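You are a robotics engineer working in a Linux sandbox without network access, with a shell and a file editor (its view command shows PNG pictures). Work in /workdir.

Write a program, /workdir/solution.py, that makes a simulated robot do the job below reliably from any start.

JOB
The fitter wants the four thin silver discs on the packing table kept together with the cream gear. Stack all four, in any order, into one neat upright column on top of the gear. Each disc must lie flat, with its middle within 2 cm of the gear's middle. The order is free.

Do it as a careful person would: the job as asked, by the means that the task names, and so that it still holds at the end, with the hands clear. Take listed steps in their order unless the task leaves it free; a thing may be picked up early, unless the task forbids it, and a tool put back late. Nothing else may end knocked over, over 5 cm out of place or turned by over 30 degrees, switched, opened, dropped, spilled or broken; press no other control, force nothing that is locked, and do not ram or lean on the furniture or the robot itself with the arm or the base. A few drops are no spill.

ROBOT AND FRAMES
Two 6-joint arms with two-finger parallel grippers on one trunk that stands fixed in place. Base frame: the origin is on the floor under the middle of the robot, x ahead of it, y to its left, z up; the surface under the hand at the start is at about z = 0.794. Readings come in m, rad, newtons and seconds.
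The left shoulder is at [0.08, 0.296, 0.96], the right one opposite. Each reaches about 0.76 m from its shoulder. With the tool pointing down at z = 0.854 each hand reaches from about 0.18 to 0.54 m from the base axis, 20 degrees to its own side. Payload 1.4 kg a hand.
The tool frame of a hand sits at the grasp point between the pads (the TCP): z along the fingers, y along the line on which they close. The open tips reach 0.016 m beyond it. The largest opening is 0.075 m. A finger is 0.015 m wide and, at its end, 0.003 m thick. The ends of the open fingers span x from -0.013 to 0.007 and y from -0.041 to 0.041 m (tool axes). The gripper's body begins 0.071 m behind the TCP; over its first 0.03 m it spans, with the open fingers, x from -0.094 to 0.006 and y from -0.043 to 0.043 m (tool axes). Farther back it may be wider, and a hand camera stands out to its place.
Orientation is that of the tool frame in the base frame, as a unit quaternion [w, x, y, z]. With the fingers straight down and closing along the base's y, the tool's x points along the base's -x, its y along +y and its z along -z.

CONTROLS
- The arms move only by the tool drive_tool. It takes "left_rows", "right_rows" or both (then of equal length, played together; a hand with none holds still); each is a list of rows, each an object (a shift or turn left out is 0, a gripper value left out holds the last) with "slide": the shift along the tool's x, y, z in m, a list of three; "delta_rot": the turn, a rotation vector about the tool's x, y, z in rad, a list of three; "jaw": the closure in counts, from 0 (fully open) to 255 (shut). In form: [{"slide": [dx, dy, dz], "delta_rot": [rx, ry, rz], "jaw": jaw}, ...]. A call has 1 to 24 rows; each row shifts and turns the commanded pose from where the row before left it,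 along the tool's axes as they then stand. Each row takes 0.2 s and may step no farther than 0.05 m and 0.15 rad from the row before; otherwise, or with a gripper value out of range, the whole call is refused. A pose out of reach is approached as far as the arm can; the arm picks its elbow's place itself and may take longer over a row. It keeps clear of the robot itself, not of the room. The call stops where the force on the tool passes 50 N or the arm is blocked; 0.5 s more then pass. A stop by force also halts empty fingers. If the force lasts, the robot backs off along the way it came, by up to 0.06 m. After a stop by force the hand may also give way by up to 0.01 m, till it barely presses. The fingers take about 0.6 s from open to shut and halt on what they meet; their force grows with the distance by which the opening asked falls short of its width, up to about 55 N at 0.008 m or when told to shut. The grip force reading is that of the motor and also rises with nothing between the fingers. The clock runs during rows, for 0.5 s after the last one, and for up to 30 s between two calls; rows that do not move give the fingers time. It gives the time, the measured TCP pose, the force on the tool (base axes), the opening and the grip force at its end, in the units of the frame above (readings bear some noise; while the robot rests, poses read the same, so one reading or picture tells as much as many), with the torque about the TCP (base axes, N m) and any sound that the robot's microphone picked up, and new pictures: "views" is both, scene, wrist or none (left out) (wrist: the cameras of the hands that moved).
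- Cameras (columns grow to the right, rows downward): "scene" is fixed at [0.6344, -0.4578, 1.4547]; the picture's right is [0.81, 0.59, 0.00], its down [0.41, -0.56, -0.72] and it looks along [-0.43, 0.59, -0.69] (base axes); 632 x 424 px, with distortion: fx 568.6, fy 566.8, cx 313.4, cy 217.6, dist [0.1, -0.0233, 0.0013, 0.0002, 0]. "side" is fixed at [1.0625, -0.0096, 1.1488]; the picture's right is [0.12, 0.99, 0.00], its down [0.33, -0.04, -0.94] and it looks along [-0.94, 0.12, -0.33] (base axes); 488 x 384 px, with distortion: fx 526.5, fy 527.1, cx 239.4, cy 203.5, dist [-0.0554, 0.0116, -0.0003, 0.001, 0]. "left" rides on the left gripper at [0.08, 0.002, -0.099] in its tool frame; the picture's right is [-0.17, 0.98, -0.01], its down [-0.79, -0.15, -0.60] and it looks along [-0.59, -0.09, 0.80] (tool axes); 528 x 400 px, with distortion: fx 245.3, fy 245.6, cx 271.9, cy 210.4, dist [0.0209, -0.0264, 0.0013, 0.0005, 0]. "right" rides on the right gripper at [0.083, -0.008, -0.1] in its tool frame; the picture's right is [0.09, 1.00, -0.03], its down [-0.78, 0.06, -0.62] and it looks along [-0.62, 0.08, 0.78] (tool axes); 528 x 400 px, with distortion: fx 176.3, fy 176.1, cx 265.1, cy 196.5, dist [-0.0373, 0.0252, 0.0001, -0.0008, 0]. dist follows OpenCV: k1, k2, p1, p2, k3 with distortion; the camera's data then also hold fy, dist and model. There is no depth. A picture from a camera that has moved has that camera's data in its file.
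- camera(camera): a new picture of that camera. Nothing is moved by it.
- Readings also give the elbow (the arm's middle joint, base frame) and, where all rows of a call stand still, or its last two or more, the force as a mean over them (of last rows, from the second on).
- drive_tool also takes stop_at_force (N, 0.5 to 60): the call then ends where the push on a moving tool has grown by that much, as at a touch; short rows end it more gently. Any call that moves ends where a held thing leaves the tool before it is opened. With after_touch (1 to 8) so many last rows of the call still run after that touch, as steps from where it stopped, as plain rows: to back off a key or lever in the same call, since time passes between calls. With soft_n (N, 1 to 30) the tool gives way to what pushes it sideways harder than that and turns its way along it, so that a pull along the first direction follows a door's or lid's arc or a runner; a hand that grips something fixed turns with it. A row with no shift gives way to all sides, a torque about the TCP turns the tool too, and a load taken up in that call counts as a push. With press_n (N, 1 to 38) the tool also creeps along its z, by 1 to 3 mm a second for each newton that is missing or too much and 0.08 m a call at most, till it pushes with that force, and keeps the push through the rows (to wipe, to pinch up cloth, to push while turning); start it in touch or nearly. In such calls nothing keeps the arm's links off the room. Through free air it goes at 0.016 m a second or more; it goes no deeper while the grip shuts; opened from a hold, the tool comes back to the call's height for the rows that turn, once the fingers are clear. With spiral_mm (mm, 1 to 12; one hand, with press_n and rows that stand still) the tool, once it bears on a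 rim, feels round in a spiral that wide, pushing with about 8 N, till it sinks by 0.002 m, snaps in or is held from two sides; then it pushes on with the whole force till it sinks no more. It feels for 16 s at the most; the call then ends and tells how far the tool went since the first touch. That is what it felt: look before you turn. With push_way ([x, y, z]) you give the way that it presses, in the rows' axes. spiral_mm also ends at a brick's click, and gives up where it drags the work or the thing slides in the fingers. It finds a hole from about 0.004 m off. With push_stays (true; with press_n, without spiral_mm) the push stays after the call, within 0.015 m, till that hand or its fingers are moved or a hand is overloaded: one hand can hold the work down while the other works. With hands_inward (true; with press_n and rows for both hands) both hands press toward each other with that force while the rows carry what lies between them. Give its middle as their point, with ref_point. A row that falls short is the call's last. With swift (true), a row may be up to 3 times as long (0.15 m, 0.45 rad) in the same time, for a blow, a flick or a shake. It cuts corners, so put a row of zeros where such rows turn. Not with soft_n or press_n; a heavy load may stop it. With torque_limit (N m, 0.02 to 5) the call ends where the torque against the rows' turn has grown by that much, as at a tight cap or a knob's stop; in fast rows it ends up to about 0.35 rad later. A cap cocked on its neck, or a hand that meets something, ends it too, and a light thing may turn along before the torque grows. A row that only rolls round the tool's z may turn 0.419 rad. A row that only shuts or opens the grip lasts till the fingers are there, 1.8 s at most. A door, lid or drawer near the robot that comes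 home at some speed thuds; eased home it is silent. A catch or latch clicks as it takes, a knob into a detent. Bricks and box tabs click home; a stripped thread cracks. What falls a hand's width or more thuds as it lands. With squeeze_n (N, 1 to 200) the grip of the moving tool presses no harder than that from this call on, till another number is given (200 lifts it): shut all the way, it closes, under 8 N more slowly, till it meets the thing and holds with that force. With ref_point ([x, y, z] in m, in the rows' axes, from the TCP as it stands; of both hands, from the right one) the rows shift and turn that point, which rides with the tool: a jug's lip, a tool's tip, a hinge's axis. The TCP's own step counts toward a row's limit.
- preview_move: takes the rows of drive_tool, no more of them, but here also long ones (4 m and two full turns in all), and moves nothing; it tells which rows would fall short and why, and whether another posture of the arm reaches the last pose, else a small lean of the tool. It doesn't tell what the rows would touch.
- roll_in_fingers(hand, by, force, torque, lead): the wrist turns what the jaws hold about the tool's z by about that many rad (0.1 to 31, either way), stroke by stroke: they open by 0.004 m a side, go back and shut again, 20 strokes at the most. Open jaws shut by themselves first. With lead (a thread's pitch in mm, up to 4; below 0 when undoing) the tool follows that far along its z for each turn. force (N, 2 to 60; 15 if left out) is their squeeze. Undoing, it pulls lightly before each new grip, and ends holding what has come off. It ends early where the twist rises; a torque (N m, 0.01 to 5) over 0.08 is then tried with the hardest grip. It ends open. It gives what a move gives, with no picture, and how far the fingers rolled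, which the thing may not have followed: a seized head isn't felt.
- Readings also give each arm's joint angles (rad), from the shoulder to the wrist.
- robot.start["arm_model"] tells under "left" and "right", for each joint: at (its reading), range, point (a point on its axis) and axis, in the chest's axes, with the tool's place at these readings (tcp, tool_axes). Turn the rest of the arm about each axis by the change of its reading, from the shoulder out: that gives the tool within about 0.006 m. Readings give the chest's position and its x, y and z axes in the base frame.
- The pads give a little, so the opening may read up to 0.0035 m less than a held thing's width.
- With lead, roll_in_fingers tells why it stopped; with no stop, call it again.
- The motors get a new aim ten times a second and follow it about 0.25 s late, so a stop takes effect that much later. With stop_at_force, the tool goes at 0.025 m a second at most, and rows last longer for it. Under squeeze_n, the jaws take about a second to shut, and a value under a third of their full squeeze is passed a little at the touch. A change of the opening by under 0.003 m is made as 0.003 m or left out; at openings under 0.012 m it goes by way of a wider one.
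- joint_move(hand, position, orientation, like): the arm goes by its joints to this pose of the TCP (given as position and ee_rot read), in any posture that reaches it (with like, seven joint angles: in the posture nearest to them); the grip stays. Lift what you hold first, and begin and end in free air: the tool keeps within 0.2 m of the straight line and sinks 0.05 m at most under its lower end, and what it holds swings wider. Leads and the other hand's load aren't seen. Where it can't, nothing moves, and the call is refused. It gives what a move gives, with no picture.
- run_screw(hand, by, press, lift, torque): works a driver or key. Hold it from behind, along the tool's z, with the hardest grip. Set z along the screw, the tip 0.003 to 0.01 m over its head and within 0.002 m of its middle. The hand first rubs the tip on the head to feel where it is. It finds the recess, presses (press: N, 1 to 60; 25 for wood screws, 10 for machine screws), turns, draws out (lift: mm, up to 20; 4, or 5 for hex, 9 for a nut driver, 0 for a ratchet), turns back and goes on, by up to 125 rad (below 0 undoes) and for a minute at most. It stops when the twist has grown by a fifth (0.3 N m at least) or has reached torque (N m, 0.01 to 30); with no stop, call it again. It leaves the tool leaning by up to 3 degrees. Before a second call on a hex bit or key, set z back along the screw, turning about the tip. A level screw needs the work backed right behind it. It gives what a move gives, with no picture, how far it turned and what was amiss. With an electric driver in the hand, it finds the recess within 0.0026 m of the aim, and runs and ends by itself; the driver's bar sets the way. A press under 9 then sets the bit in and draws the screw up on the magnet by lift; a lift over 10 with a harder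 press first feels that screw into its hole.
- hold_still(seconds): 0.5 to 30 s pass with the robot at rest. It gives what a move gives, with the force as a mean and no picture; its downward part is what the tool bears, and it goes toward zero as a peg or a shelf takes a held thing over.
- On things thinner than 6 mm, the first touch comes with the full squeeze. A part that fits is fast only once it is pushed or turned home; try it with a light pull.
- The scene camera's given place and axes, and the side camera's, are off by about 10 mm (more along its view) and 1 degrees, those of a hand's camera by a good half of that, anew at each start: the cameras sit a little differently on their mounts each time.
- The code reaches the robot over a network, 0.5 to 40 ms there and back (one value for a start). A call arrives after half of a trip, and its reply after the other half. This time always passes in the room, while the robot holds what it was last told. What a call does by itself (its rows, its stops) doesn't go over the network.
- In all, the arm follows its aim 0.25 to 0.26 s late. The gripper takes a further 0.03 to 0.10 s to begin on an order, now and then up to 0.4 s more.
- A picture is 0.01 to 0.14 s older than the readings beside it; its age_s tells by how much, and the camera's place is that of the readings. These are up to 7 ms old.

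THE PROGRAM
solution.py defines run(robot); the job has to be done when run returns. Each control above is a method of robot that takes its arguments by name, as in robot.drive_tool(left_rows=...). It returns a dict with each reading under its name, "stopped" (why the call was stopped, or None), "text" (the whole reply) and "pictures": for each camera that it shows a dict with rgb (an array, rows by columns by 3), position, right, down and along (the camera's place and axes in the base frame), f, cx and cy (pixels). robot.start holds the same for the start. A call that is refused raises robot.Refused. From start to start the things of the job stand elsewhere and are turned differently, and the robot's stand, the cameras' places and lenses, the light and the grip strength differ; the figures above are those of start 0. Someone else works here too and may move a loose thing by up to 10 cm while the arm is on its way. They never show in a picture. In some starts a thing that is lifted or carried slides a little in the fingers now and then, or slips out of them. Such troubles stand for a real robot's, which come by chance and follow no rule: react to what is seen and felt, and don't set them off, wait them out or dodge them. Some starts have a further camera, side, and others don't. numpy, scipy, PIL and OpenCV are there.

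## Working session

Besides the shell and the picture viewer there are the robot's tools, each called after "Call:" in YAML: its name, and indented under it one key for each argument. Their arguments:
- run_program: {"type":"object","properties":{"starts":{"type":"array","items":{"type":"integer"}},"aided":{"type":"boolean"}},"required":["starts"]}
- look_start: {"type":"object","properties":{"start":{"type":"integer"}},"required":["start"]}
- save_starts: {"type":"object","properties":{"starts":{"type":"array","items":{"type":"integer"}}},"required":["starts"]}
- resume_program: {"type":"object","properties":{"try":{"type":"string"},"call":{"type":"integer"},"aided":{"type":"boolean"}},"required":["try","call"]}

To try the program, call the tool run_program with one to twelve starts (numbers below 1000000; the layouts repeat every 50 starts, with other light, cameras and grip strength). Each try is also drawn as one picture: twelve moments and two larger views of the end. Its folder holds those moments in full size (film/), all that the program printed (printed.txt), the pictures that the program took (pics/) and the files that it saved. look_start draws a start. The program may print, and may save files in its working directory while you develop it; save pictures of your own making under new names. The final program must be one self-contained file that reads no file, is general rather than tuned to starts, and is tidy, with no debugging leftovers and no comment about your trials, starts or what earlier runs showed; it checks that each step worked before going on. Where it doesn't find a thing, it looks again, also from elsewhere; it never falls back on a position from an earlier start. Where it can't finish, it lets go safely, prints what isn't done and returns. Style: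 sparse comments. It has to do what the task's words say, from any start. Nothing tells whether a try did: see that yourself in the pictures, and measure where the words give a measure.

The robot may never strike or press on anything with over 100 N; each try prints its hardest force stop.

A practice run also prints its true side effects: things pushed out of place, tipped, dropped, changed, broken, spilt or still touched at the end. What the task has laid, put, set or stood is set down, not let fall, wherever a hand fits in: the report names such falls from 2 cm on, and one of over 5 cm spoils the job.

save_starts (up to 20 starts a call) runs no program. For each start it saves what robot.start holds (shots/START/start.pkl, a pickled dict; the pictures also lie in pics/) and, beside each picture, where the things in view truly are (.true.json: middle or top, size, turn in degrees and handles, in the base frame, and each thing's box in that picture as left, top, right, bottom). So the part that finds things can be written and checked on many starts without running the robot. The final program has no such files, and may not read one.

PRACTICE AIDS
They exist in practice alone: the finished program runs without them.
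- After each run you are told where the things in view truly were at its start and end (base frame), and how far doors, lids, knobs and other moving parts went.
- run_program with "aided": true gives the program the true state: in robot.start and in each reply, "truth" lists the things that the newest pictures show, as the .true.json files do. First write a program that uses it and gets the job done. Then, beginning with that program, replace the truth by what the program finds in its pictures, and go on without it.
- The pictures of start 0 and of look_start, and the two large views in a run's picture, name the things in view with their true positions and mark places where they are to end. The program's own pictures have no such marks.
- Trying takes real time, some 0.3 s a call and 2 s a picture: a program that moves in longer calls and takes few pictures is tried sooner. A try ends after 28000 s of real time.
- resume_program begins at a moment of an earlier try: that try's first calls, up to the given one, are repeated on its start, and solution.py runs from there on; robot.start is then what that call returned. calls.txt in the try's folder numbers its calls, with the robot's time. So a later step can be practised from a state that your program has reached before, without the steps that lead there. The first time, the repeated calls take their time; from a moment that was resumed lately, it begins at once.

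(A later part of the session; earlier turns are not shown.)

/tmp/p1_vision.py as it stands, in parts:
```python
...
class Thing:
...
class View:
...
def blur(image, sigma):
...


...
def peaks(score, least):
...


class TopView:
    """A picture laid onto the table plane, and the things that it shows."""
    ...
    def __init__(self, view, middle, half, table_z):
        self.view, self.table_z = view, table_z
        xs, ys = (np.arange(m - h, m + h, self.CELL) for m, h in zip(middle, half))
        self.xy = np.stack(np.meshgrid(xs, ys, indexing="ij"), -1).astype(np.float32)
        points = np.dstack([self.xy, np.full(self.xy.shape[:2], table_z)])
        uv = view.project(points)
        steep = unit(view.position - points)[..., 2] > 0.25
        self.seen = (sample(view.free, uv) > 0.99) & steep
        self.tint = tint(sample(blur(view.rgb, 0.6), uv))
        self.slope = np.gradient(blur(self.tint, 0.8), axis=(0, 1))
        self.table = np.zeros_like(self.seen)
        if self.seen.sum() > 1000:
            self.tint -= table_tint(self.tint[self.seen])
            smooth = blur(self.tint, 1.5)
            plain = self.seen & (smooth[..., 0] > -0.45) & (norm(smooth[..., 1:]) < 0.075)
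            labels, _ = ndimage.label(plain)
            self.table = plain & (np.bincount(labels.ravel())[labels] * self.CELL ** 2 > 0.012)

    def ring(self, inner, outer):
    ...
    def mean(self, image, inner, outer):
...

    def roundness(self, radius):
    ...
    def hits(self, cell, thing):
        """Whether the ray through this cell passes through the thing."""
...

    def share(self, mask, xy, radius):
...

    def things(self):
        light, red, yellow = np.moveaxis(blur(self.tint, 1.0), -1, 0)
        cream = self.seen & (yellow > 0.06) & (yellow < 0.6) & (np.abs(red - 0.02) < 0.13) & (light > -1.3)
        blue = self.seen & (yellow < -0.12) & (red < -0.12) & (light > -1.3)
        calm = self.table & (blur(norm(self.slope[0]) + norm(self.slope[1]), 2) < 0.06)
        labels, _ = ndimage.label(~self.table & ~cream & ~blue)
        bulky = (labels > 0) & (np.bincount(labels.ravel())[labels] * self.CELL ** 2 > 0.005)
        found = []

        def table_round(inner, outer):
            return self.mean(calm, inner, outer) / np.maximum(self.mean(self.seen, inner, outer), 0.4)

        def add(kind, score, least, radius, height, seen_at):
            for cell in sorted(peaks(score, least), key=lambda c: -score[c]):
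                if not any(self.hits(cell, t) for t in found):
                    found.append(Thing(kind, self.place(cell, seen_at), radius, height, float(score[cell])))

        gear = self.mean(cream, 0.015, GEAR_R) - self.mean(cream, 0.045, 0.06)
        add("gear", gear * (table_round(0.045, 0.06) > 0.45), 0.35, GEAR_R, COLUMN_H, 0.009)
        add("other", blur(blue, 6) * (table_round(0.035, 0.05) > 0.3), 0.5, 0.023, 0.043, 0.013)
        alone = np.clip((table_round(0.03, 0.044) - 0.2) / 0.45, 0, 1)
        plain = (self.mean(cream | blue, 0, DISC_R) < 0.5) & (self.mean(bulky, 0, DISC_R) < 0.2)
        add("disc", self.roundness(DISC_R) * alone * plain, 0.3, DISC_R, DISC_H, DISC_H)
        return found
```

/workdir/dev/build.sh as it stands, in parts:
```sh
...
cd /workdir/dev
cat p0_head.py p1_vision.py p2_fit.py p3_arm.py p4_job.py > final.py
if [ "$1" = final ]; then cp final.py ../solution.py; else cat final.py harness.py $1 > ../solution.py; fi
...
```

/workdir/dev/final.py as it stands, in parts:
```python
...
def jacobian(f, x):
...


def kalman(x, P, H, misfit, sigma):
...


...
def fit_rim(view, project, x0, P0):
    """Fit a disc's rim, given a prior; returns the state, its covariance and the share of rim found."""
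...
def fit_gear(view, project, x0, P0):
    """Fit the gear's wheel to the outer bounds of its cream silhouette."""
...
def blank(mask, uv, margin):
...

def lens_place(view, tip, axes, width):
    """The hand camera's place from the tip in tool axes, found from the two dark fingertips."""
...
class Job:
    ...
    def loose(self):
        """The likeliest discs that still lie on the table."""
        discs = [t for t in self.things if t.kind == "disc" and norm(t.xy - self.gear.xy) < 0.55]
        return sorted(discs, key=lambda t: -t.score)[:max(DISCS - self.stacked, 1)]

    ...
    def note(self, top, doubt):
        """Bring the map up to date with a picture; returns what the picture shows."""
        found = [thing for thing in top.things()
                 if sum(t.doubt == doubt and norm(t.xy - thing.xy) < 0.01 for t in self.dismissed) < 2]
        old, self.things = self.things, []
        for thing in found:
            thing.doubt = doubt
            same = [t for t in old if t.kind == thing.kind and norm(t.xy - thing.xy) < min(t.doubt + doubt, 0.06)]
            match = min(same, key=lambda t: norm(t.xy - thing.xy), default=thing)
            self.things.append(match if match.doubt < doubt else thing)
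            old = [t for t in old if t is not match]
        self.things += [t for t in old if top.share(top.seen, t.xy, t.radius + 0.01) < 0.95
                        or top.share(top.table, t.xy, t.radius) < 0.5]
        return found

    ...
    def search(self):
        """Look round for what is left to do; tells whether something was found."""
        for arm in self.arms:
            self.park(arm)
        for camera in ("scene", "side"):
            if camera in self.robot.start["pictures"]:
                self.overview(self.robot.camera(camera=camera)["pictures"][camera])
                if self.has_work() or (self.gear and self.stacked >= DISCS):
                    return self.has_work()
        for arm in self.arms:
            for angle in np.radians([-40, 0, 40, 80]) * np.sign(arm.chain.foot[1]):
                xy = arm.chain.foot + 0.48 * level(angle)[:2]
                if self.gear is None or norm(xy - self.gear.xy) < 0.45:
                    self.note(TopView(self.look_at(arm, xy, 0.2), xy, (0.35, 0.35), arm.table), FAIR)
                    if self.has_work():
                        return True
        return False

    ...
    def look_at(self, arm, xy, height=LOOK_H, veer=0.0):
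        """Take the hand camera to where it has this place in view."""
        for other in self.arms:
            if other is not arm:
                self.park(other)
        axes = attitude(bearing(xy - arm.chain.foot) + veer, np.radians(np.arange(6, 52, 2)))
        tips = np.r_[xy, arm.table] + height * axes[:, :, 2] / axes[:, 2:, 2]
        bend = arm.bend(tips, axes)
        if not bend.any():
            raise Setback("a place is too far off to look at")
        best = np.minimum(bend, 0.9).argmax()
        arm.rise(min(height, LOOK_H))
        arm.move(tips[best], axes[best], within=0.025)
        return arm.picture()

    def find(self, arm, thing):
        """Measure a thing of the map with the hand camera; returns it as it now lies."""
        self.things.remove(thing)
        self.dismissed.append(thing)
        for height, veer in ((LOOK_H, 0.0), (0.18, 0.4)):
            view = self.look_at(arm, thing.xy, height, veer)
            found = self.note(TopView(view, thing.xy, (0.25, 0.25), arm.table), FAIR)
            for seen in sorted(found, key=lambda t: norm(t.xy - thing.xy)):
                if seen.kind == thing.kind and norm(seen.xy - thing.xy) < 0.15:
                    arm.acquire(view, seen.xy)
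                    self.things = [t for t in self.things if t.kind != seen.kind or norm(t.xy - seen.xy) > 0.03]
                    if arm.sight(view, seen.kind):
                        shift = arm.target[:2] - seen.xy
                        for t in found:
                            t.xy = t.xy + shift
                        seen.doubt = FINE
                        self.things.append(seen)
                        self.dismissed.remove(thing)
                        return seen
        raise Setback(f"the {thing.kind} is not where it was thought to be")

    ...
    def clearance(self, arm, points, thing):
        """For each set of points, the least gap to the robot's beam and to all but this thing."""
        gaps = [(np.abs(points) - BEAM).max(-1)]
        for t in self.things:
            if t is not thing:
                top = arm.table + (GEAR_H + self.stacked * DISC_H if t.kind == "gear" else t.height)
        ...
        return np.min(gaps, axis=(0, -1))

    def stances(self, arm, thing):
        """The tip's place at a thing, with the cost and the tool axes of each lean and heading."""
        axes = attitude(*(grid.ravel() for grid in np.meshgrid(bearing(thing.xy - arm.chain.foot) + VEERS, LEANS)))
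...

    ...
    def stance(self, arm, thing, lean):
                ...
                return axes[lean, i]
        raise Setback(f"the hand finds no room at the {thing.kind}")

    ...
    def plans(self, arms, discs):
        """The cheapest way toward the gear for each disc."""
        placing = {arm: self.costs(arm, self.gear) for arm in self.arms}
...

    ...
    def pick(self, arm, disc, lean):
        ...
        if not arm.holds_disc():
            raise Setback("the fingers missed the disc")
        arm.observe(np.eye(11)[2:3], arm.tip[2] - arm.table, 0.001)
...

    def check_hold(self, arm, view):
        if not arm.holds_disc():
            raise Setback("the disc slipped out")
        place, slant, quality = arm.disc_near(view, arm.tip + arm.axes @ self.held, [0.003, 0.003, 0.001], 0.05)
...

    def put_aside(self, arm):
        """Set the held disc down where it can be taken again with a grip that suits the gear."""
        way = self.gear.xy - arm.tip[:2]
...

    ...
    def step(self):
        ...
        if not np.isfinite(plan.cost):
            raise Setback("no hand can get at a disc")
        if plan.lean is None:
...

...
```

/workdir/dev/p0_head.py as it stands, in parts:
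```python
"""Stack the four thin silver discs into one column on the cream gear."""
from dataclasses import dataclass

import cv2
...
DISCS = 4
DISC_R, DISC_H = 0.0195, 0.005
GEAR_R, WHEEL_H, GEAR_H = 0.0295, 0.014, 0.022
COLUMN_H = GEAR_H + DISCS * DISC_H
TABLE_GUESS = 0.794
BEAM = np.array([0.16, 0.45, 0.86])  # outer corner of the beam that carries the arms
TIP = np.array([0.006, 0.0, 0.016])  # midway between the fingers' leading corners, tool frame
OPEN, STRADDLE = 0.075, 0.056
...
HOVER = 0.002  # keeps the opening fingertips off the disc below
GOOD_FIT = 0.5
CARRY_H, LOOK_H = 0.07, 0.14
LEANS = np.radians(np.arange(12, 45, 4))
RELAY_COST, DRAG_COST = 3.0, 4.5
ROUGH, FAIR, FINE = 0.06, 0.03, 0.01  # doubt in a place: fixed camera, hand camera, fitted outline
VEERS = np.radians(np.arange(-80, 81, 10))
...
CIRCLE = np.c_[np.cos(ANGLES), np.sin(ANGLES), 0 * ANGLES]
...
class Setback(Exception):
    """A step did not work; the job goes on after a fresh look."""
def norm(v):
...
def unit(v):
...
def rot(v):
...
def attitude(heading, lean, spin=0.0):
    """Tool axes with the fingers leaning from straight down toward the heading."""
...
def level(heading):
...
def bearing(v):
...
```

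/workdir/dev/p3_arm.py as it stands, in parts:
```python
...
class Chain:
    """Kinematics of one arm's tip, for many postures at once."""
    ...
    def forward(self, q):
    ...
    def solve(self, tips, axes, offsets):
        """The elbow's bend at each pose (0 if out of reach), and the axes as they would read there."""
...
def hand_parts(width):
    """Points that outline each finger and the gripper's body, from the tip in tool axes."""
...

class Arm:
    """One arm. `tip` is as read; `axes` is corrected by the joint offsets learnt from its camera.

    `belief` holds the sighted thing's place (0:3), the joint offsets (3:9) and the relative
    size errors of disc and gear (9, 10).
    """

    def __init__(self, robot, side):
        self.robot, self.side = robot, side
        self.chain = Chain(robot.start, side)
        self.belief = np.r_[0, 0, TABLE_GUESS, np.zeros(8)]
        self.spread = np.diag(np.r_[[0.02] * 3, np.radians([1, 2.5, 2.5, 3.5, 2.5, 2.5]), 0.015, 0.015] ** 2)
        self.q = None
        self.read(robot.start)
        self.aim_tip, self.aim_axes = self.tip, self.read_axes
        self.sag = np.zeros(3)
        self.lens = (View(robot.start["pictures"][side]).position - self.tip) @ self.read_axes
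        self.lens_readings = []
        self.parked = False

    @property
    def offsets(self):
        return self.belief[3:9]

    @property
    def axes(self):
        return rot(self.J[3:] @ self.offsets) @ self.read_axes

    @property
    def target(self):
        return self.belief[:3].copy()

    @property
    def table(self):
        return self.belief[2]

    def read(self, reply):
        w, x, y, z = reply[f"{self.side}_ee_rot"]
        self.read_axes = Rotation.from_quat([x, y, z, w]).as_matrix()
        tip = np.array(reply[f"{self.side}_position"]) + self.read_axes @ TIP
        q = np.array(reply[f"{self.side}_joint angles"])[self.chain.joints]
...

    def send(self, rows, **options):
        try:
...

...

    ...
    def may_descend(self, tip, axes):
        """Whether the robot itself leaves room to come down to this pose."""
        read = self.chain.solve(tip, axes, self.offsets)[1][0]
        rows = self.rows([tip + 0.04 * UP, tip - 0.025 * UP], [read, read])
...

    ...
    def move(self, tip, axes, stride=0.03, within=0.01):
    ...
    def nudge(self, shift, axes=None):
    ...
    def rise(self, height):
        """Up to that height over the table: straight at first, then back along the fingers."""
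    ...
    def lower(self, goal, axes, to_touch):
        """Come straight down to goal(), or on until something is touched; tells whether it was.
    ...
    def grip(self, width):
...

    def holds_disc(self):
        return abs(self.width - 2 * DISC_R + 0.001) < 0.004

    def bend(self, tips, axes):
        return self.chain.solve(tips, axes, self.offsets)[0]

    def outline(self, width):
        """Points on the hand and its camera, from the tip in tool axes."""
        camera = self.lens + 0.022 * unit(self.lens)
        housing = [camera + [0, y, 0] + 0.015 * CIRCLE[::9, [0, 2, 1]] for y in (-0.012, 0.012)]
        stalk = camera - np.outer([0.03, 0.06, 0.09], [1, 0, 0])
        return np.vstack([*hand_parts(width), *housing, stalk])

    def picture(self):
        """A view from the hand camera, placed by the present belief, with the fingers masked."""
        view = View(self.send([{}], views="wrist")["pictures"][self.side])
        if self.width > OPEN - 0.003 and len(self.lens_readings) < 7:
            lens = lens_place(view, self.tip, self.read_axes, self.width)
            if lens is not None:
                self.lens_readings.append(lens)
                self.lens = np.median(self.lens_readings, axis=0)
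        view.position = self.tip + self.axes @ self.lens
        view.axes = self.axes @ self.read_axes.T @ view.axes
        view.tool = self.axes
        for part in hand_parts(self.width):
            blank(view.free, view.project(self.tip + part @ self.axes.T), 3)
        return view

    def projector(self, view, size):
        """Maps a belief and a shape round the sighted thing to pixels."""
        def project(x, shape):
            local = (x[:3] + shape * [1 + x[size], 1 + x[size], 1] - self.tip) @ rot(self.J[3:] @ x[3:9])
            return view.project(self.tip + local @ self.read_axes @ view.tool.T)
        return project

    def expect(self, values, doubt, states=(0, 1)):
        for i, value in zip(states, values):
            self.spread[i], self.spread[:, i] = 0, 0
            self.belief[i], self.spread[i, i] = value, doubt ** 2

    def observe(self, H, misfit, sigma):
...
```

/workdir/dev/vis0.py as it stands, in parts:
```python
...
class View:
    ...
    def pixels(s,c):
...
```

```bash
cd /workdir/dev; python - <<'E'
def edit(f,*pairs):
    s=open(f).read()
    for a,b in pairs:
        assert s.count(a)==1,(f,s.count(a),a)
        s=s.replace(a,b)
    open(f,'w').write(s)
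def between(f,a,b,new):
    s=open(f).read(); i=s.index(a); j=s.index(b,i) if b else len(s); open(f,'w').write(s[:i]+new+s[j:])

edit('p0_head.py',
('from dataclasses import dataclass\n','from contextlib import suppress\nfrom dataclasses import dataclass\n'),
('GOOD_FIT = 0.5\n','NEAT, ALLOWED = 0.01, 0.02  # offsets of a disc from the middle of the gear\nGOOD_FIT, LIKELY = 0.5, 0.42\n'),
('''
UP = np''','''
# An arm's belief: a sighted thing's place and slant, the joints' offsets, the errors of two sizes.
XY, TABLE, SLANT, JOINTS, DISC_SIZE, GEAR_SIZE = [0, 1], 2, [3, 4], slice(5, 11), 11, 12

UP = np'''))

edit('p1_vision.py',
('''            labels, _ = ndimage.label(plain)
            self.table = plain & (np.bincount(labels.ravel())[labels] * self.CELL ** 2 > 0.012)
''','''            self.table = self.larger(plain, 0.012)

    def larger(self, mask, area):
        labels, _ = ndimage.label(mask)
        return mask & (np.bincount(labels.ravel())[labels] * self.CELL ** 2 > area)

    def open_places(self, margin):
        """Places at least that far from the table's edge and from bulky things."""
        clear = np.pad(~self.larger(~self.table, 0.012)[::6, ::6], 1)
        room = ndimage.distance_transform_edt(clear)[1:-1, 1:-1] * 6 * self.CELL
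        return self.xy[::6, ::6][room > margin]
'''))
between('p1_vision.py','    def things(self):',None,'''    def things(self, known=()):
        light, red, yellow = np.moveaxis(blur(self.tint, 1.0), -1, 0)
        lit = self.seen & (light > -1.3)
        cream = lit & (yellow > 0.06) & (yellow < 0.6) & (np.abs(red - 0.02) < 0.13)
        blue = lit & (yellow < -0.08) & (red + yellow < -0.22)
        calm = self.table & (blur(norm(self.slope[0]) + norm(self.slope[1]), 2) < 0.06)
        bulky = self.larger(~self.table & ~cream & ~blue, 0.005)

        def table_round(inner, outer):
            return self.mean(calm, inner, outer) / np.maximum(self.mean(self.seen, inner, outer), 0.4)

        def best(kind, score, least, radius, height, seen_at, hiding=()):
            found = []
            for cell in sorted(peaks(score, least), key=lambda c: -score[c]):
                if not any(self.hits(cell, t) for t in (*hiding, *found)):
                    found.append(Thing(kind, self.place(cell, seen_at), radius, height, float(score[cell])))
            return found

        score = self.mean(cream, 0.015, GEAR_R) - self.mean(cream, 0.045, 0.06)
        gears = best("gear", score * (table_round(0.045, 0.06) > 0.35), 0.35, GEAR_R, COLUMN_H, 0.009)
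        score = blur(blue, 10) * (blur(blue, 6) > 0.5) * (table_round(0.035, 0.05) > 0.2)
        rings = best("ring", score, 0.1, 0.023, 0.043, 0.012)
        alone = np.clip((table_round(0.03, 0.044) - 0.2) / 0.45, 0, 1)
        plain = self.mean(0.5 * cream + blue + 1.25 * bulky, 0, DISC_R) < 0.25
        score = self.roundness(DISC_R) * alone * plain
        return gears + rings + best("disc", score, 0.3, DISC_R, DISC_H, DISC_H / 2, (*known, *gears, *rings))


''')

between('p3_arm.py','class Arm:','    def send(self','''class Arm:
    """One arm. `tip` is as read; `axes` is corrected by the joint offsets learnt from its camera."""

    def __init__(self, robot, side):
        self.robot, self.side = robot, side
        self.chain = Chain(robot.start, side)
        self.belief = np.r_[0, 0, TABLE_GUESS, np.zeros(10)]
        joints = np.radians([1, 2.5, 2.5, 3.5, 2.5, 2.5])
        self.spread = np.diag(np.r_[[0.02] * 3, 0.001, 0.001, joints, 0.015, 0.015] ** 2)
        self.q = None
        self.read(robot.start)
        self.aim_tip, self.aim_axes = self.tip, self.read_axes
        self.sag = np.zeros(3)
        self.parked = False
        view = View(robot.start["pictures"][side])
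        self.lens = self.given_lens = (view.position - self.tip) @ self.read_axes
        self.lens_readings = []
        self.locate_lens(view)

    @property
    def axes(self):
        return rot(self.J[3:] @ self.belief[JOINTS]) @ self.read_axes

    @property
    def target(self):
        return self.belief[:3].copy()

    @property
    def table(self):
        return self.belief[TABLE]

    def read(self, reply):
        w, x, y, z = reply[f"{self.side}_ee_rot"]
        self.read_axes = Rotation.from_quat([x, y, z, w]).as_matrix()
        tip = np.array(reply[f"{self.side}_position"]) + self.read_axes @ TIP
        q = np.array(reply[f"{self.side}_joint angles"])[self.chain.joints]
        J = self.chain.forward(q[None])[2][0]
        if self.q is not None:
            F, drift = np.eye(len(self.belief)), np.zeros(len(self.belief))
            F[:3, JOINTS] = self.J[:3] - J[:3]
            drift[:3] = 0.004 ** 2 * norm(tip - self.tip)
            drift[JOINTS] = np.radians([0, 0.3, 0.3, 0.6, 0.3, 0.3]) ** 2 * norm(q - self.q)
            self.belief, self.spread = F @ self.belief, F @ self.spread @ F.T + np.diag(drift)
        self.tip, self.q, self.J, self.width = tip, q, J, reply[f"{self.side}_width"]

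    def distance(self, thing):
        return norm(thing.xy - self.chain.foot)

    def bend(self, tips, axes):
        return self.chain.solve(tips, axes, self.belief[JOINTS])[0]

    def as_read(self, tip, axes):
        return self.chain.solve(tip, axes, self.belief[JOINTS])[1][0]

    def outline(self, width):
        """Points on the hand and its camera, from the tip in tool axes."""
        camera = self.lens + 0.022 * unit(self.lens)
        housing = [camera + [0, y, 0] + 0.015 * CIRCLE[::9, [0, 2, 1]] for y in (-0.012, 0.012)]
        stalk = camera - np.outer([0.03, 0.06, 0.09], [1, 0, 0])
        return np.vstack([*hand_parts(width), *housing, stalk])

    # -------- moving

''')
s=open('p3_arm.py').read(); s=s.replace("read = self.chain.solve(tip, axes, self.offsets)[1][0]","read = self.as_read(tip, axes)"); open('p3_arm.py','w').write(s)
between('p3_arm.py','    def holds_disc(self):',None,'''    def holds_disc(self):
        return abs(self.width - 2 * DISC_R + 0.001) < 0.004

    # -------- seeing

    def locate_lens(self, view):
        """Keep the reading of the camera's place that agrees best with all the others."""
        if self.width > OPEN - 0.003 and len(self.lens_readings) < 7:
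            lens = lens_place(view, self.tip, self.read_axes, self.width)
            if lens is not None and norm(lens - self.given_lens) < 0.025:
                self.lens_readings.append(lens)
                votes = np.vstack([self.given_lens, self.lens_readings])
                self.lens = min(self.lens_readings, key=lambda place: norm(votes - place).sum())

    def picture(self):
        """A view from the hand camera, placed by the present belief, with the fingers masked."""
        view = View(self.send([{}], views="wrist")["pictures"][self.side])
        self.locate_lens(view)
        view.position = self.tip + self.axes @ self.lens
        view.axes = self.axes @ self.read_axes.T @ view.axes
        view.tool = self.axes
        for part in hand_parts(self.width):
            blank(view.free, view.project(self.tip + part @ self.axes.T), 3)
        return view

    def projector(self, view, size):
        """Maps a belief and a shape round the sighted thing to pixels."""
        def project(x, shape):
            shape = (shape * [1 + x[size], 1 + x[size], 1]) @ rot([*x[SLANT], 0]).T + 0.013 * norm(x[SLANT]) * UP
            local = (x[:3] + shape - self.tip) @ rot(self.J[3:] @ x[JOINTS])
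            return view.project(self.tip + local @ self.read_axes @ view.tool.T)
        return project

    def expect(self, states, values, doubt):
        self.spread[states], self.spread[:, states] = 0, 0
        self.belief[states], self.spread[states, states] = values, doubt ** 2

    def loosen(self, states, doubt):
        states = np.arange(len(self.belief))[states]
        self.spread[states, states] += doubt ** 2

    def observe(self, H, misfit, sigma):
        self.belief, self.spread = kalman(self.belief, self.spread, H, misfit, sigma)

    def felt_table(self):
        self.observe(np.eye(len(self.belief))[[TABLE]], [self.tip[2] - self.table], 0.001)

    def turn_to(self, thing, doubt):
        self.expect(XY, thing.xy, doubt)
        self.expect(SLANT, 0, 0.001)

    def acquire(self, view, thing, slants):
        """Start to follow a thing that this view shows, lying at one of these slants."""
        self.turn_to(thing, 0.05)
        H = jacobian(lambda x: self.projector(view, DISC_SIZE)(x, np.zeros(3)), self.belief)
        self.observe(H, np.zeros(2), 0.006 * view.focal[0] / norm(self.target - view.position))
        fits = []
        for slant in slants:
            self.expect(SLANT, slant, 0.001 + 0.5 * norm(slant))
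            x, P, quality = self.fit(view, thing.kind)
            fits.append((x, P, quality - 0.15 * norm(slant)))
        return self.accept(*max(fits, key=lambda fit: fit[2]))

    def fit(self, view, kind):
        if kind == "disc":
            return fit_rim(view, self.projector(view, DISC_SIZE), self.belief, self.spread)
        self.expect(GEAR_SIZE, 0.02, 0.04)
        self.loosen(XY, 0.003)
        return fit_gear(view, self.projector(view, GEAR_SIZE), self.belief, self.spread)

    def accept(self, x, P, quality):
        if quality > GOOD_FIT:
            self.belief, self.spread = x, P
        return quality > GOOD_FIT

    def sight(self, kind):
        """Measure the followed thing in a new picture, which is returned."""
        view = self.picture()
        if not self.accept(*self.fit(view, kind)):
            raise Setback(f"the {kind} is no longer where it was")
        return view

    def disc_near(self, view, place, doubt, slant_doubt):
        """Measure a disc off the table; returns its underside's middle, its slant and the fit."""
        x0, doubts = self.belief.copy(), np.full(len(self.belief), 1e-5)
        x0[:3], doubts[:3] = place, doubt
        x0[SLANT], doubts[SLANT] = 0, slant_doubt
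        x, _, quality = fit_rim(view, self.projector(view, DISC_SIZE), x0, np.diag(doubts ** 2))
        return x[:3], norm(x[SLANT]), quality


''')
E
cat > p4_job.py <<'E'
# ---------------------------------------------------------------- the job

@dataclass
class Plan:
    cost: float
    arm: Arm
    disc: Thing
    lean: int = None  # index into LEANS; without one the disc is dragged first


@dataclass
class Hold:
    arm: Arm
    lean: int
    offset: np.ndarray  # the disc's underside from the tip, in tool axes
    origin: np.ndarray
    flat: bool = True


def crowding(gap):
    return np.where(gap > 0, (np.maximum(0.018 - gap, 0) / 0.006) ** 2, np.inf)


class Job:
    def __init__(self, robot):
        self.robot = robot
        self.arms = [Arm(robot, side) for side in ("left", "right")]
        self.things, self.dismissed = [], []
        self.open_places = np.empty((0, 2))
        self.hold = None
        self.column = []  # the measured offset of each stacked disc, from the bottom up
        self.reseats = 0

    @property
    def gear(self):
        return max((t for t in self.things if t.kind == "gear"), key=lambda t: t.score - 8 * t.doubt, default=None)

    @property
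    def column_top(self):
        return GEAR_H + len(self.column) * DISC_H

    @property
    def loose(self):
        """The likeliest discs that still lie on the table."""
        missing = DISCS - len(self.column)
        discs = [t for t in self.things if t.kind == "disc" and norm(t.xy - self.gear.xy) < 0.55
                 and min(arm.distance(t) for arm in self.arms) < 0.77 + t.doubt and (missing or t.score > LIKELY)]
        return sorted(discs, key=lambda t: -t.score)[:max(missing, 1)]

    def has_work(self):
        return self.gear is not None and bool(self.hold or self.loose or self.gear.doubt > FINE)

    # -------- looking

    def note(self, top, doubt):
        """Bring the map up to date with a picture; returns what the picture shows."""
        known = [self.gear] if self.gear and self.column and doubt < ROUGH else []
        found = [thing for thing in top.things(known)
                 if sum(t.doubt == doubt and norm(t.xy - thing.xy) < 0.01 for t in self.dismissed) < 2]
        old, self.things = self.things, []
        for thing in found:
            thing.doubt = doubt
            same = [t for t in old if t.kind == thing.kind and norm(t.xy - thing.xy) < min(t.doubt + doubt, 0.06)]
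            match = min(same, key=lambda t: norm(t.xy - thing.xy), default=thing)
            self.things.append(match if match.doubt < doubt else thing)
            old = [t for t in old if t is not match]
        self.things += [t for t in old if top.share(top.seen, t.xy, t.radius + 0.01) < 0.95
                        or top.share(top.table, t.xy, t.radius) < 0.5]
        self.open_places = np.vstack([self.open_places, top.open_places(DISC_R + doubt)])
        return found

    def overview(self, picture):
        self.note(TopView(View(picture), (0.38, 0), (0.56, 1.12), TABLE_GUESS), ROUGH)

    def search(self):
        """Look round for what is left to do; tells whether something was found."""
        for arm in self.arms:
            self.park(arm)
        for camera in ("scene", "side"):
            if camera in self.robot.start["pictures"]:
                self.overview(self.robot.camera(camera=camera)["pictures"][camera])
                if self.has_work() or (self.gear and len(self.column) == DISCS):
                    return self.has_work()
        for arm in self.arms:
            for angle in np.radians([-40, 0, 40, 80]) * np.sign(arm.chain.foot[1]):
                xy = arm.chain.foot + 0.48 * level(angle)[:2]
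                if self.gear is None or norm(xy - self.gear.xy) < 0.45:
                    self.note(TopView(self.look_at(arm, xy, 0.2), xy, (0.35, 0.35), arm.table), FAIR)
                    if self.has_work():
                        return True
        return False

    def park(self, arm):
        if not arm.parked:
            arm.rise(LOOK_H)
            arm.move(np.r_[0.28, 1.15 * arm.chain.foot[1], arm.table + 0.2], attitude(0, 0.2), within=0.04)
            arm.parked = True

    def look_at(self, arm, xy, height=LOOK_H, veer=0.0):
        """Take the hand camera to where it has this place in view."""
        for other in self.arms:
            if other is not arm:
                self.park(other)
        axes = attitude(bearing(xy - arm.chain.foot) + veer, np.radians(np.arange(6, 52, 2)))
        tips = np.r_[xy, arm.table] + height * axes[:, :, 2] / axes[:, 2:, 2]
        bend = arm.bend(tips, axes)
        if not bend.any():
            raise Setback("a place is too far off to look at")
        best = np.minimum(bend, 0.9).argmax()
        arm.rise(LOOK_H)
        arm.move(tips[best], axes[best], within=0.025)
        return arm.picture()

    def slants(self, thing):
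        """How a thing may lie: flat or, if it is a disc, propped on a neighbour."""
        yield np.zeros(2)
        for t in self.things:
            if thing.kind == "disc" and norm(t.xy - thing.xy) < t.radius + DISC_R + 0.01:
                yield 0.35 * unit((t.xy - thing.xy)[::-1] * [1, -1])

    def find(self, arm, thing):
        """Measure a thing of the map with the hand camera; returns it as it now lies."""
        self.things.remove(thing)
        self.dismissed.append(thing)
        for height, veer in ((LOOK_H, 0.0), (0.18, 0.5), (0.18, -0.5)):
            view = self.look_at(arm, thing.xy, height, veer)
            found = self.note(TopView(view, thing.xy, (0.25, 0.25), arm.table), FAIR)
            for seen in sorted(found, key=lambda t: norm(t.xy - thing.xy)):
                if seen.kind != thing.kind or norm(seen.xy - thing.xy) > 0.15:
                    continue
                self.things = [t for t in self.things if t.kind != seen.kind or norm(t.xy - seen.xy) > 0.025]
                if arm.acquire(view, seen, self.slants(seen)):
                    shift = arm.target[:2] - seen.xy
                    for t in found:
                        t.xy = t.xy + shift
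                    seen.doubt = FINE
                    self.things.append(seen)
                    self.dismissed.remove(thing)
                    if seen.kind == "gear":
                        seen.score = 1.0
                        self.recount(sum(t.kind == "disc" and t.score > LIKELY for t in found))
                    return seen
        raise Setback(f"the {thing.kind} is not where it was thought to be")

    def recount(self, on_table):
        del self.column[max(DISCS - on_table - bool(self.hold), 0):]

    # -------- planning

    def is_open(self, xy):
        return (norm(self.open_places - xy) < 0.01).any()

    def clearance(self, arm, points, thing):
        """For each set of points, the least gap to the robot's beam and to all but this thing."""
        gaps = [(np.abs(points) - BEAM).max(-1)]
        for t in self.things:
            if t is not thing:
                top = arm.table + (self.column_top if t.kind == "gear" else t.height)
                gaps.append(np.maximum(norm(points[..., :2] - t.xy) - t.radius, points[..., 2] - top))
        return np.min(gaps, axis=(0, -1))

    def stances(self, arm, thing):
        """The tip's place at a thing, with the cost and the tool axes of each lean and heading."""
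        axes = attitude(*(grid.ravel() for grid in np.meshgrid(bearing(thing.xy - arm.chain.foot) + VEERS, LEANS)))
        tip = np.r_[thing.xy, arm.table + COLUMN_H * (thing.kind == "gear")]
        bend = arm.bend(tip, axes) * (arm.bend(tip + 0.03 * UP, axes) > 0)
        shake = np.where(bend > 0, 8 * np.maximum(1.35 - bend, 0) ** 2, np.inf)  # a straight arm jerks
        cost = shake + crowding(self.clearance(arm, tip + arm.outline(STRADDLE) @ axes.transpose(0, 2, 1), thing))
        cost = cost.reshape(len(LEANS), -1) + VEERS ** 2 + 3 * LEANS[:, None] ** 2 + arm.distance(thing)
        return tip, cost, axes.reshape(*cost.shape, 3, 3)

    def costs(self, arm, thing):
        return self.stances(arm, thing)[1].min(1)

    def stance(self, arm, thing, lean):
        tip, cost, axes = self.stances(arm, thing)
        for i in np.argsort(cost[lean]):
            if np.isfinite(cost[lean, i]) and arm.may_descend(tip, axes[lean, i]):
                return axes[lean, i]
        raise Setback(f"the hand finds no room at the {thing.kind}")

    def pulls(self, arm, disc):
        """Shifts that bring a disc nearer or into the open, each with its cost."""
        middle = np.r_[disc.xy, arm.table - DISC_R]  # this low, only the gaps in the plane count
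        length = np.clip(arm.distance(disc) - 0.57, 0.06, 0.12)
        for turn in np.radians(range(-60, 61, 20)):
            pull = length * level(bearing(arm.chain.foot - disc.xy) + turn)
            gaps = self.clearance(arm, middle + np.linspace(0, 1, 7)[:, None, None] * pull, disc) - DISC_R
            if gaps.min() >= min(gaps[0] - 0.001, 0.012):
                yield pull, turn ** 2 + crowding(gaps[-1] - 0.015) + 5 * (not self.is_open(disc.xy + pull[:2]))

    def drag_way(self, arm, disc):
        """The cost, the tool axes and the pull of the best way to drag a disc."""
        outward_way = bearing(disc.xy - arm.chain.foot)
        tip = np.r_[disc.xy, arm.table + DISC_H] - 0.005 * level(outward_way)
        veers, leans, spins = np.radians(np.meshgrid(range(-30, 31, 15), range(22, 55, 4), (-90, 90))).reshape(3, -1)
        options = attitude(outward_way + veers, leans, spins)
        usable = np.flatnonzero(arm.bend(tip, options))
        hands = tip + arm.outline(0) @ options[usable].transpose(0, 2, 1)
        ways = [(np.inf, None, None)]
        for pull, cost in self.pulls(arm, disc):
            gaps = self.clearance(arm, np.hstack([hands + s * pull for s in np.linspace(0, 1.1, 6)]), disc)
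            costs = DRAG_COST + cost + crowding(gaps - 0.004) + veers[usable] ** 2 + leans[usable]
            ways += [(c, options[i], pull) for c, i in zip(costs, usable)]
        return min(ways, key=lambda way: way[0])

    def plans(self, arms, discs):
        """The cheapest way toward the gear for each disc."""
        placing = {arm: self.costs(arm, self.gear) for arm in self.arms}
        least = np.min(list(placing.values()))
        for disc in discs:
            plans = []
            for arm in arms:
                costs = self.costs(arm, disc) + np.minimum(placing[arm], least + RELAY_COST)
                plans.append(Plan(costs.min(), arm, disc, costs.argmin()))
            if min(plan.cost for plan in plans) > least + DRAG_COST:
                plans += [Plan(least + self.drag_way(arm, disc)[0], arm, disc) for arm in arms]
            yield min(plans, key=lambda plan: (plan.cost, plan.arm.distance(disc)))

    # -------- handling

    def drag(self, arm, disc):
        """Draw a disc along with a fingertip on its top; on its side the hand reaches farther."""
        _, axes, pull = self.drag_way(arm, disc)
        ahead = level(bearing(axes[:, 2]))
        over = 0.075 * (UP - ahead)
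        spot = DISC_H * UP + TIP[0] * axes[:, 0] - 0.005 * ahead
        arm.move(arm.target + over, attitude(bearing(ahead), min(np.arccos(-axes[2, 2]) + 0.1, LEANS[-1])))
        arm.sight("disc")
        arm.grip(0)
        arm.move(arm.target + over, axes)
        arm.move(arm.target + spot + 0.05 * UP - 0.015 * ahead, axes)
        for height in (0.03, 0.015):
            arm.nudge(arm.target + spot + height * (UP - 0.3 * ahead) - arm.tip, axes)
            arm.loosen(XY, 0.002)
            arm.sight("disc")
        arm.lower(lambda: arm.target + spot, axes, to_touch=True)
        give = 0.065 * arm.distance(disc) ** 2  # of the soft joints, under a few newtons
        arm.nudge(give * (0.6 * unit(pull) - UP))
        arm.nudge(pull)
        disc.xy, disc.doubt = (arm.tip - spot)[:2], FAIR
        arm.nudge(give * (2 * UP - 0.9 * unit(pull)))
        arm.rise(LOOK_H)
        arm.grip(OPEN)

    def grasp(self, arm, place, axes, lean, on_table):
        """Close the fingertips on the rim of the disc at that place."""
        short = level(bearing(axes[:, 2])) * np.interp(LEANS[lean], np.radians([12, 45]), [0.005, 0])
        aim = place - short - arm.target
        arm.grip(STRADDLE)
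        arm.lower(lambda: arm.target + aim, axes, to_touch=on_table)
        arm.grip(0)
        if not arm.holds_disc():
            raise Setback("the fingers missed the disc")
        slide = (arm.tip - arm.target - aim) * [1, 1, 0]  # the disc goes along with part of it
        offset = (short - 0.4 * slide) @ arm.axes * [1, 0, 1]
        self.hold = Hold(arm, lean, offset, place[:2], flat=norm(arm.belief[SLANT]) < 0.15)

    def pick(self, arm, disc, lean):
        axes = self.stance(arm, disc, lean)
        arm.move(arm.target + 0.06 * UP + 0.03 * axes[:, 2] / axes[2, 2], axes)
        arm.sight("disc")
        for height in (0.055, 0.03):
            arm.nudge(arm.target + height * UP - arm.tip, axes)
            arm.sight("disc")
        self.grasp(arm, arm.target, axes, lean, on_table=True)
        arm.felt_table()
        self.things.remove(disc)
        self.recount(0)
        arm.rise(CARRY_H)

    def check_hold(self, view):
        hold, arm = self.hold, self.hold.arm
        if not arm.holds_disc():
            raise Setback("the disc slipped out")
        expected = arm.tip + arm.axes @ hold.offset
        for slant_doubt in (0.04, 0.3):
            place, slant, quality = arm.disc_near(view, expected, [0.003, 0.003, 0.001], slant_doubt)
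            if quality > GOOD_FIT:
                hold.offset, hold.flat = (place - arm.tip) @ arm.axes * [1, 0, 1], slant < 0.3
                break
        if not hold.flat:
            raise Setback("the disc has tilted in the fingers")

    def put_aside(self):
        """Set the held disc down where it can be taken again with a grip that suits the gear."""
        arm, origin = self.hold.arm, self.hold.origin
        way = self.gear.xy - origin
        places = [origin + s * way + side * unit(way[::-1] * [1, -1])
                  for side in (0, 0.05, -0.05, 0.1, -0.1) for s in np.linspace(0, 1, 6)]
        spots = [Thing("disc", xy, DISC_R, DISC_H) for xy in places
                 if self.is_open(xy) and all(norm(xy - t.xy) > t.radius + 0.05 for t in self.things)]
        spots = [spot for spot in spots if self.costs(arm, spot)[self.hold.lean] < 5]
        plan = min(self.plans(self.arms, spots), key=lambda plan: plan.cost, default=None)
        self.set_down(plan.disc.xy if plan else origin)

    def set_down(self, xy):
        arm, disc = self.hold.arm, Thing("disc", xy, DISC_R, DISC_H, doubt=FAIR)
        axes = self.stance(arm, disc, self.hold.lean)
        arm.move(np.r_[xy, arm.table + CARRY_H], axes)
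        arm.lower(lambda: np.r_[xy, arm.table], axes, to_touch=True)
        self.things.append(disc)
        self.release(arm)

    def stack(self):
        hold, arm, gear = self.hold, self.hold.arm, self.gear
        axes = self.stance(arm, gear, hold.lean)
        arm.move(np.r_[gear.xy, arm.table + CARRY_H], axes)
        arm.turn_to(gear, 0.015)
        gear.doubt = FAIR  # until the column has been seen standing again

        def seat():
            return arm.target + (self.column_top + HOVER) * UP - arm.axes @ hold.offset

        self.check_hold(arm.sight("gear"))
        arm.nudge(seat() + 0.02 * UP - arm.tip, axes)
        self.check_hold(arm.sight("gear"))
        if arm.lower(seat, axes, to_touch=False):
            arm.nudge(0.022 * UP)  # takes the press off
        self.column.append(np.inf)
        self.release(arm)
        place = self.inspect(arm)
        gear.xy, gear.doubt = arm.target[:2], FINE
        if self.column[-1] > NEAT and self.reseats < 3:
            self.reseats += 1
            gear.doubt = FAIR
            self.grasp(arm, place - 0.002 * UP, axes, hold.lean, on_table=False)
            self.hold.origin, gear.doubt = hold.origin, FINE
            self.column.pop()
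            arm.rise(CARRY_H)

    def release(self, arm):
        if self.hold and self.hold.arm is arm:
            self.hold = None
        if 0.002 < arm.width < STRADDLE - 0.003:
            arm.grip(STRADDLE)
        arm.rise(CARRY_H)
        if arm.width < OPEN - 0.003:
            arm.grip(OPEN)

    def inspect(self, arm):
        """Measure the disc just set down; returns its place."""
        view = arm.sight("gear")
        seat = arm.target + (self.column_top - DISC_H) * UP
        place, slant, quality = arm.disc_near(view, seat, [0.006, 0.006, 0.004], 0.03)
        if quality < GOOD_FIT + 0.12 or slant > 0.1 or abs(place[2] - seat[2]) > 1.8 * DISC_H:
            raise Setback("the disc is not seen lying flat on the column")
        self.column[-1] = norm((place - seat)[:2])
        return np.r_[place[:2], seat[2]]

    # -------- the whole

    def step(self):
        if self.gear.doubt > FINE:
            nearest = min(self.arms, key=lambda arm: arm.distance(self.gear))
            self.find(self.hold.arm if self.hold else nearest, self.gear)
        elif self.hold:
            self.deliver()
        else:
            self.fetch()

    def deliver(self):
        least = min(self.costs(arm, self.gear).min() for arm in self.arms)
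        if self.hold.flat and self.costs(self.hold.arm, self.gear)[self.hold.lean] < least + RELAY_COST + 1:
            self.stack()
        else:
            self.put_aside()

    def fetch(self):
        """Take up the next disc; those that need dragging go first, while the column is low."""
        first = min(self.plans(self.arms, self.loose), key=lambda plan: plan.cost - 2 * DRAG_COST * (plan.lean is None))
        arm, disc = first.arm, self.find(first.arm, first.disc)
        if self.gear is None or self.gear.doubt > FINE:
            return
        plan, best = (next(self.plans(arms, [disc])) for arms in ([arm], self.arms))
        is_news = first.disc.doubt > FINE or norm(disc.xy - first.disc.xy) > 0.04
        if is_news and plan.cost > best.cost + 0.5:
            return
        if not np.isfinite(plan.cost):
            raise Setback("no hand can get at a disc")
        if plan.lean is None:
            self.drag(arm, disc)
        else:
            self.pick(arm, disc, plan.lean)

    def recover(self):
        for arm in self.arms:
            if arm.parked:
                continue
            arm.loosen(JOINTS, 0.01)
            arm.loosen(TABLE, 0.002)
            arm.send([{}])
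            if self.hold and self.hold.arm is arm:
                if arm.holds_disc():
                    arm.rise(CARRY_H)
                    continue
                self.things.append(Thing("disc", arm.tip[:2], DISC_R, DISC_H, doubt=ROUGH))
            self.release(arm)

    def work(self):
        self.overview(self.robot.start["pictures"]["scene"])
        upset, most, idle = False, 0, 0
        while idle < 20:
            try:
                if upset:
                    self.recover()
                upset = False
                if not (self.has_work() or self.search()):
                    return
                self.step()
            except Setback as why:
                print(f"Looking again: {why}.")
                upset = True
            most, idle = max(most, len(self.column)), 0 if len(self.column) > most else idle + 1

    def withdraw(self):
        """Set down what is still held and take both hands clear."""
        with suppress(Setback):
            self.recover()
            if self.hold:
                self.set_down(self.hold.origin)
        if self.hold:
            arm, below = self.hold.arm, np.r_[self.hold.arm.tip[:2], self.hold.arm.table]
            with suppress(Setback):
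                arm.lower(lambda: below, None, to_touch=True)
            with suppress(Setback):
                self.release(arm)
        for arm in self.arms:
            with suppress(Setback):
                self.park(arm)

    def outcome(self):
        good = sum(offset < ALLOWED for offset in self.column)
        if self.gear is None:
            return "Not done: the gear was not found."
        if good < DISCS:
            return f"Not done: only {good} of the {DISCS} discs were seen lying flat in the column on the gear."
        if self.loose:
            return "Not done: a disc still seems to lie on the table."
        return f"Done: {DISCS} discs lie on the gear, at most {1000 * max(self.column):.0f} mm off its middle."


def run(robot):
    job = Job(robot)
    job.work()
    job.withdraw()
    print(job.outcome())
E
cat t4.py
```

```text
from common import *
import time,sys
exec(open('final.py').read())
class R: pass
def job(s):
    d,th=load(s); r=R(); r.start=d; j=Job(r)
    for t in th:
        xy=np.array(t['centre'][:2])
        j.things.append(Thing('disc',xy,DISC_R,DISC_H) if 'disc' in t['name'] else Thing('gear',xy,GEAR_R,COLUMN_H) if 'gear' in t['name'] else Thing('other',xy,.023,.043))
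    return j
if __name__=='__main__':
  for s in range(40):
    j=job(s);t0=time.time()
    print(s,*['%s%s:%.1f'%(p.arm.side[0],'DRAG' if p.lean is None else round(np.degrees(LEANS[p.lean])),p.cost) for p in j.plans(j.arms,j.loose)],'t%.1f'%(time.time()-t0),end=' | ' if s%2==0 else '\n')
```

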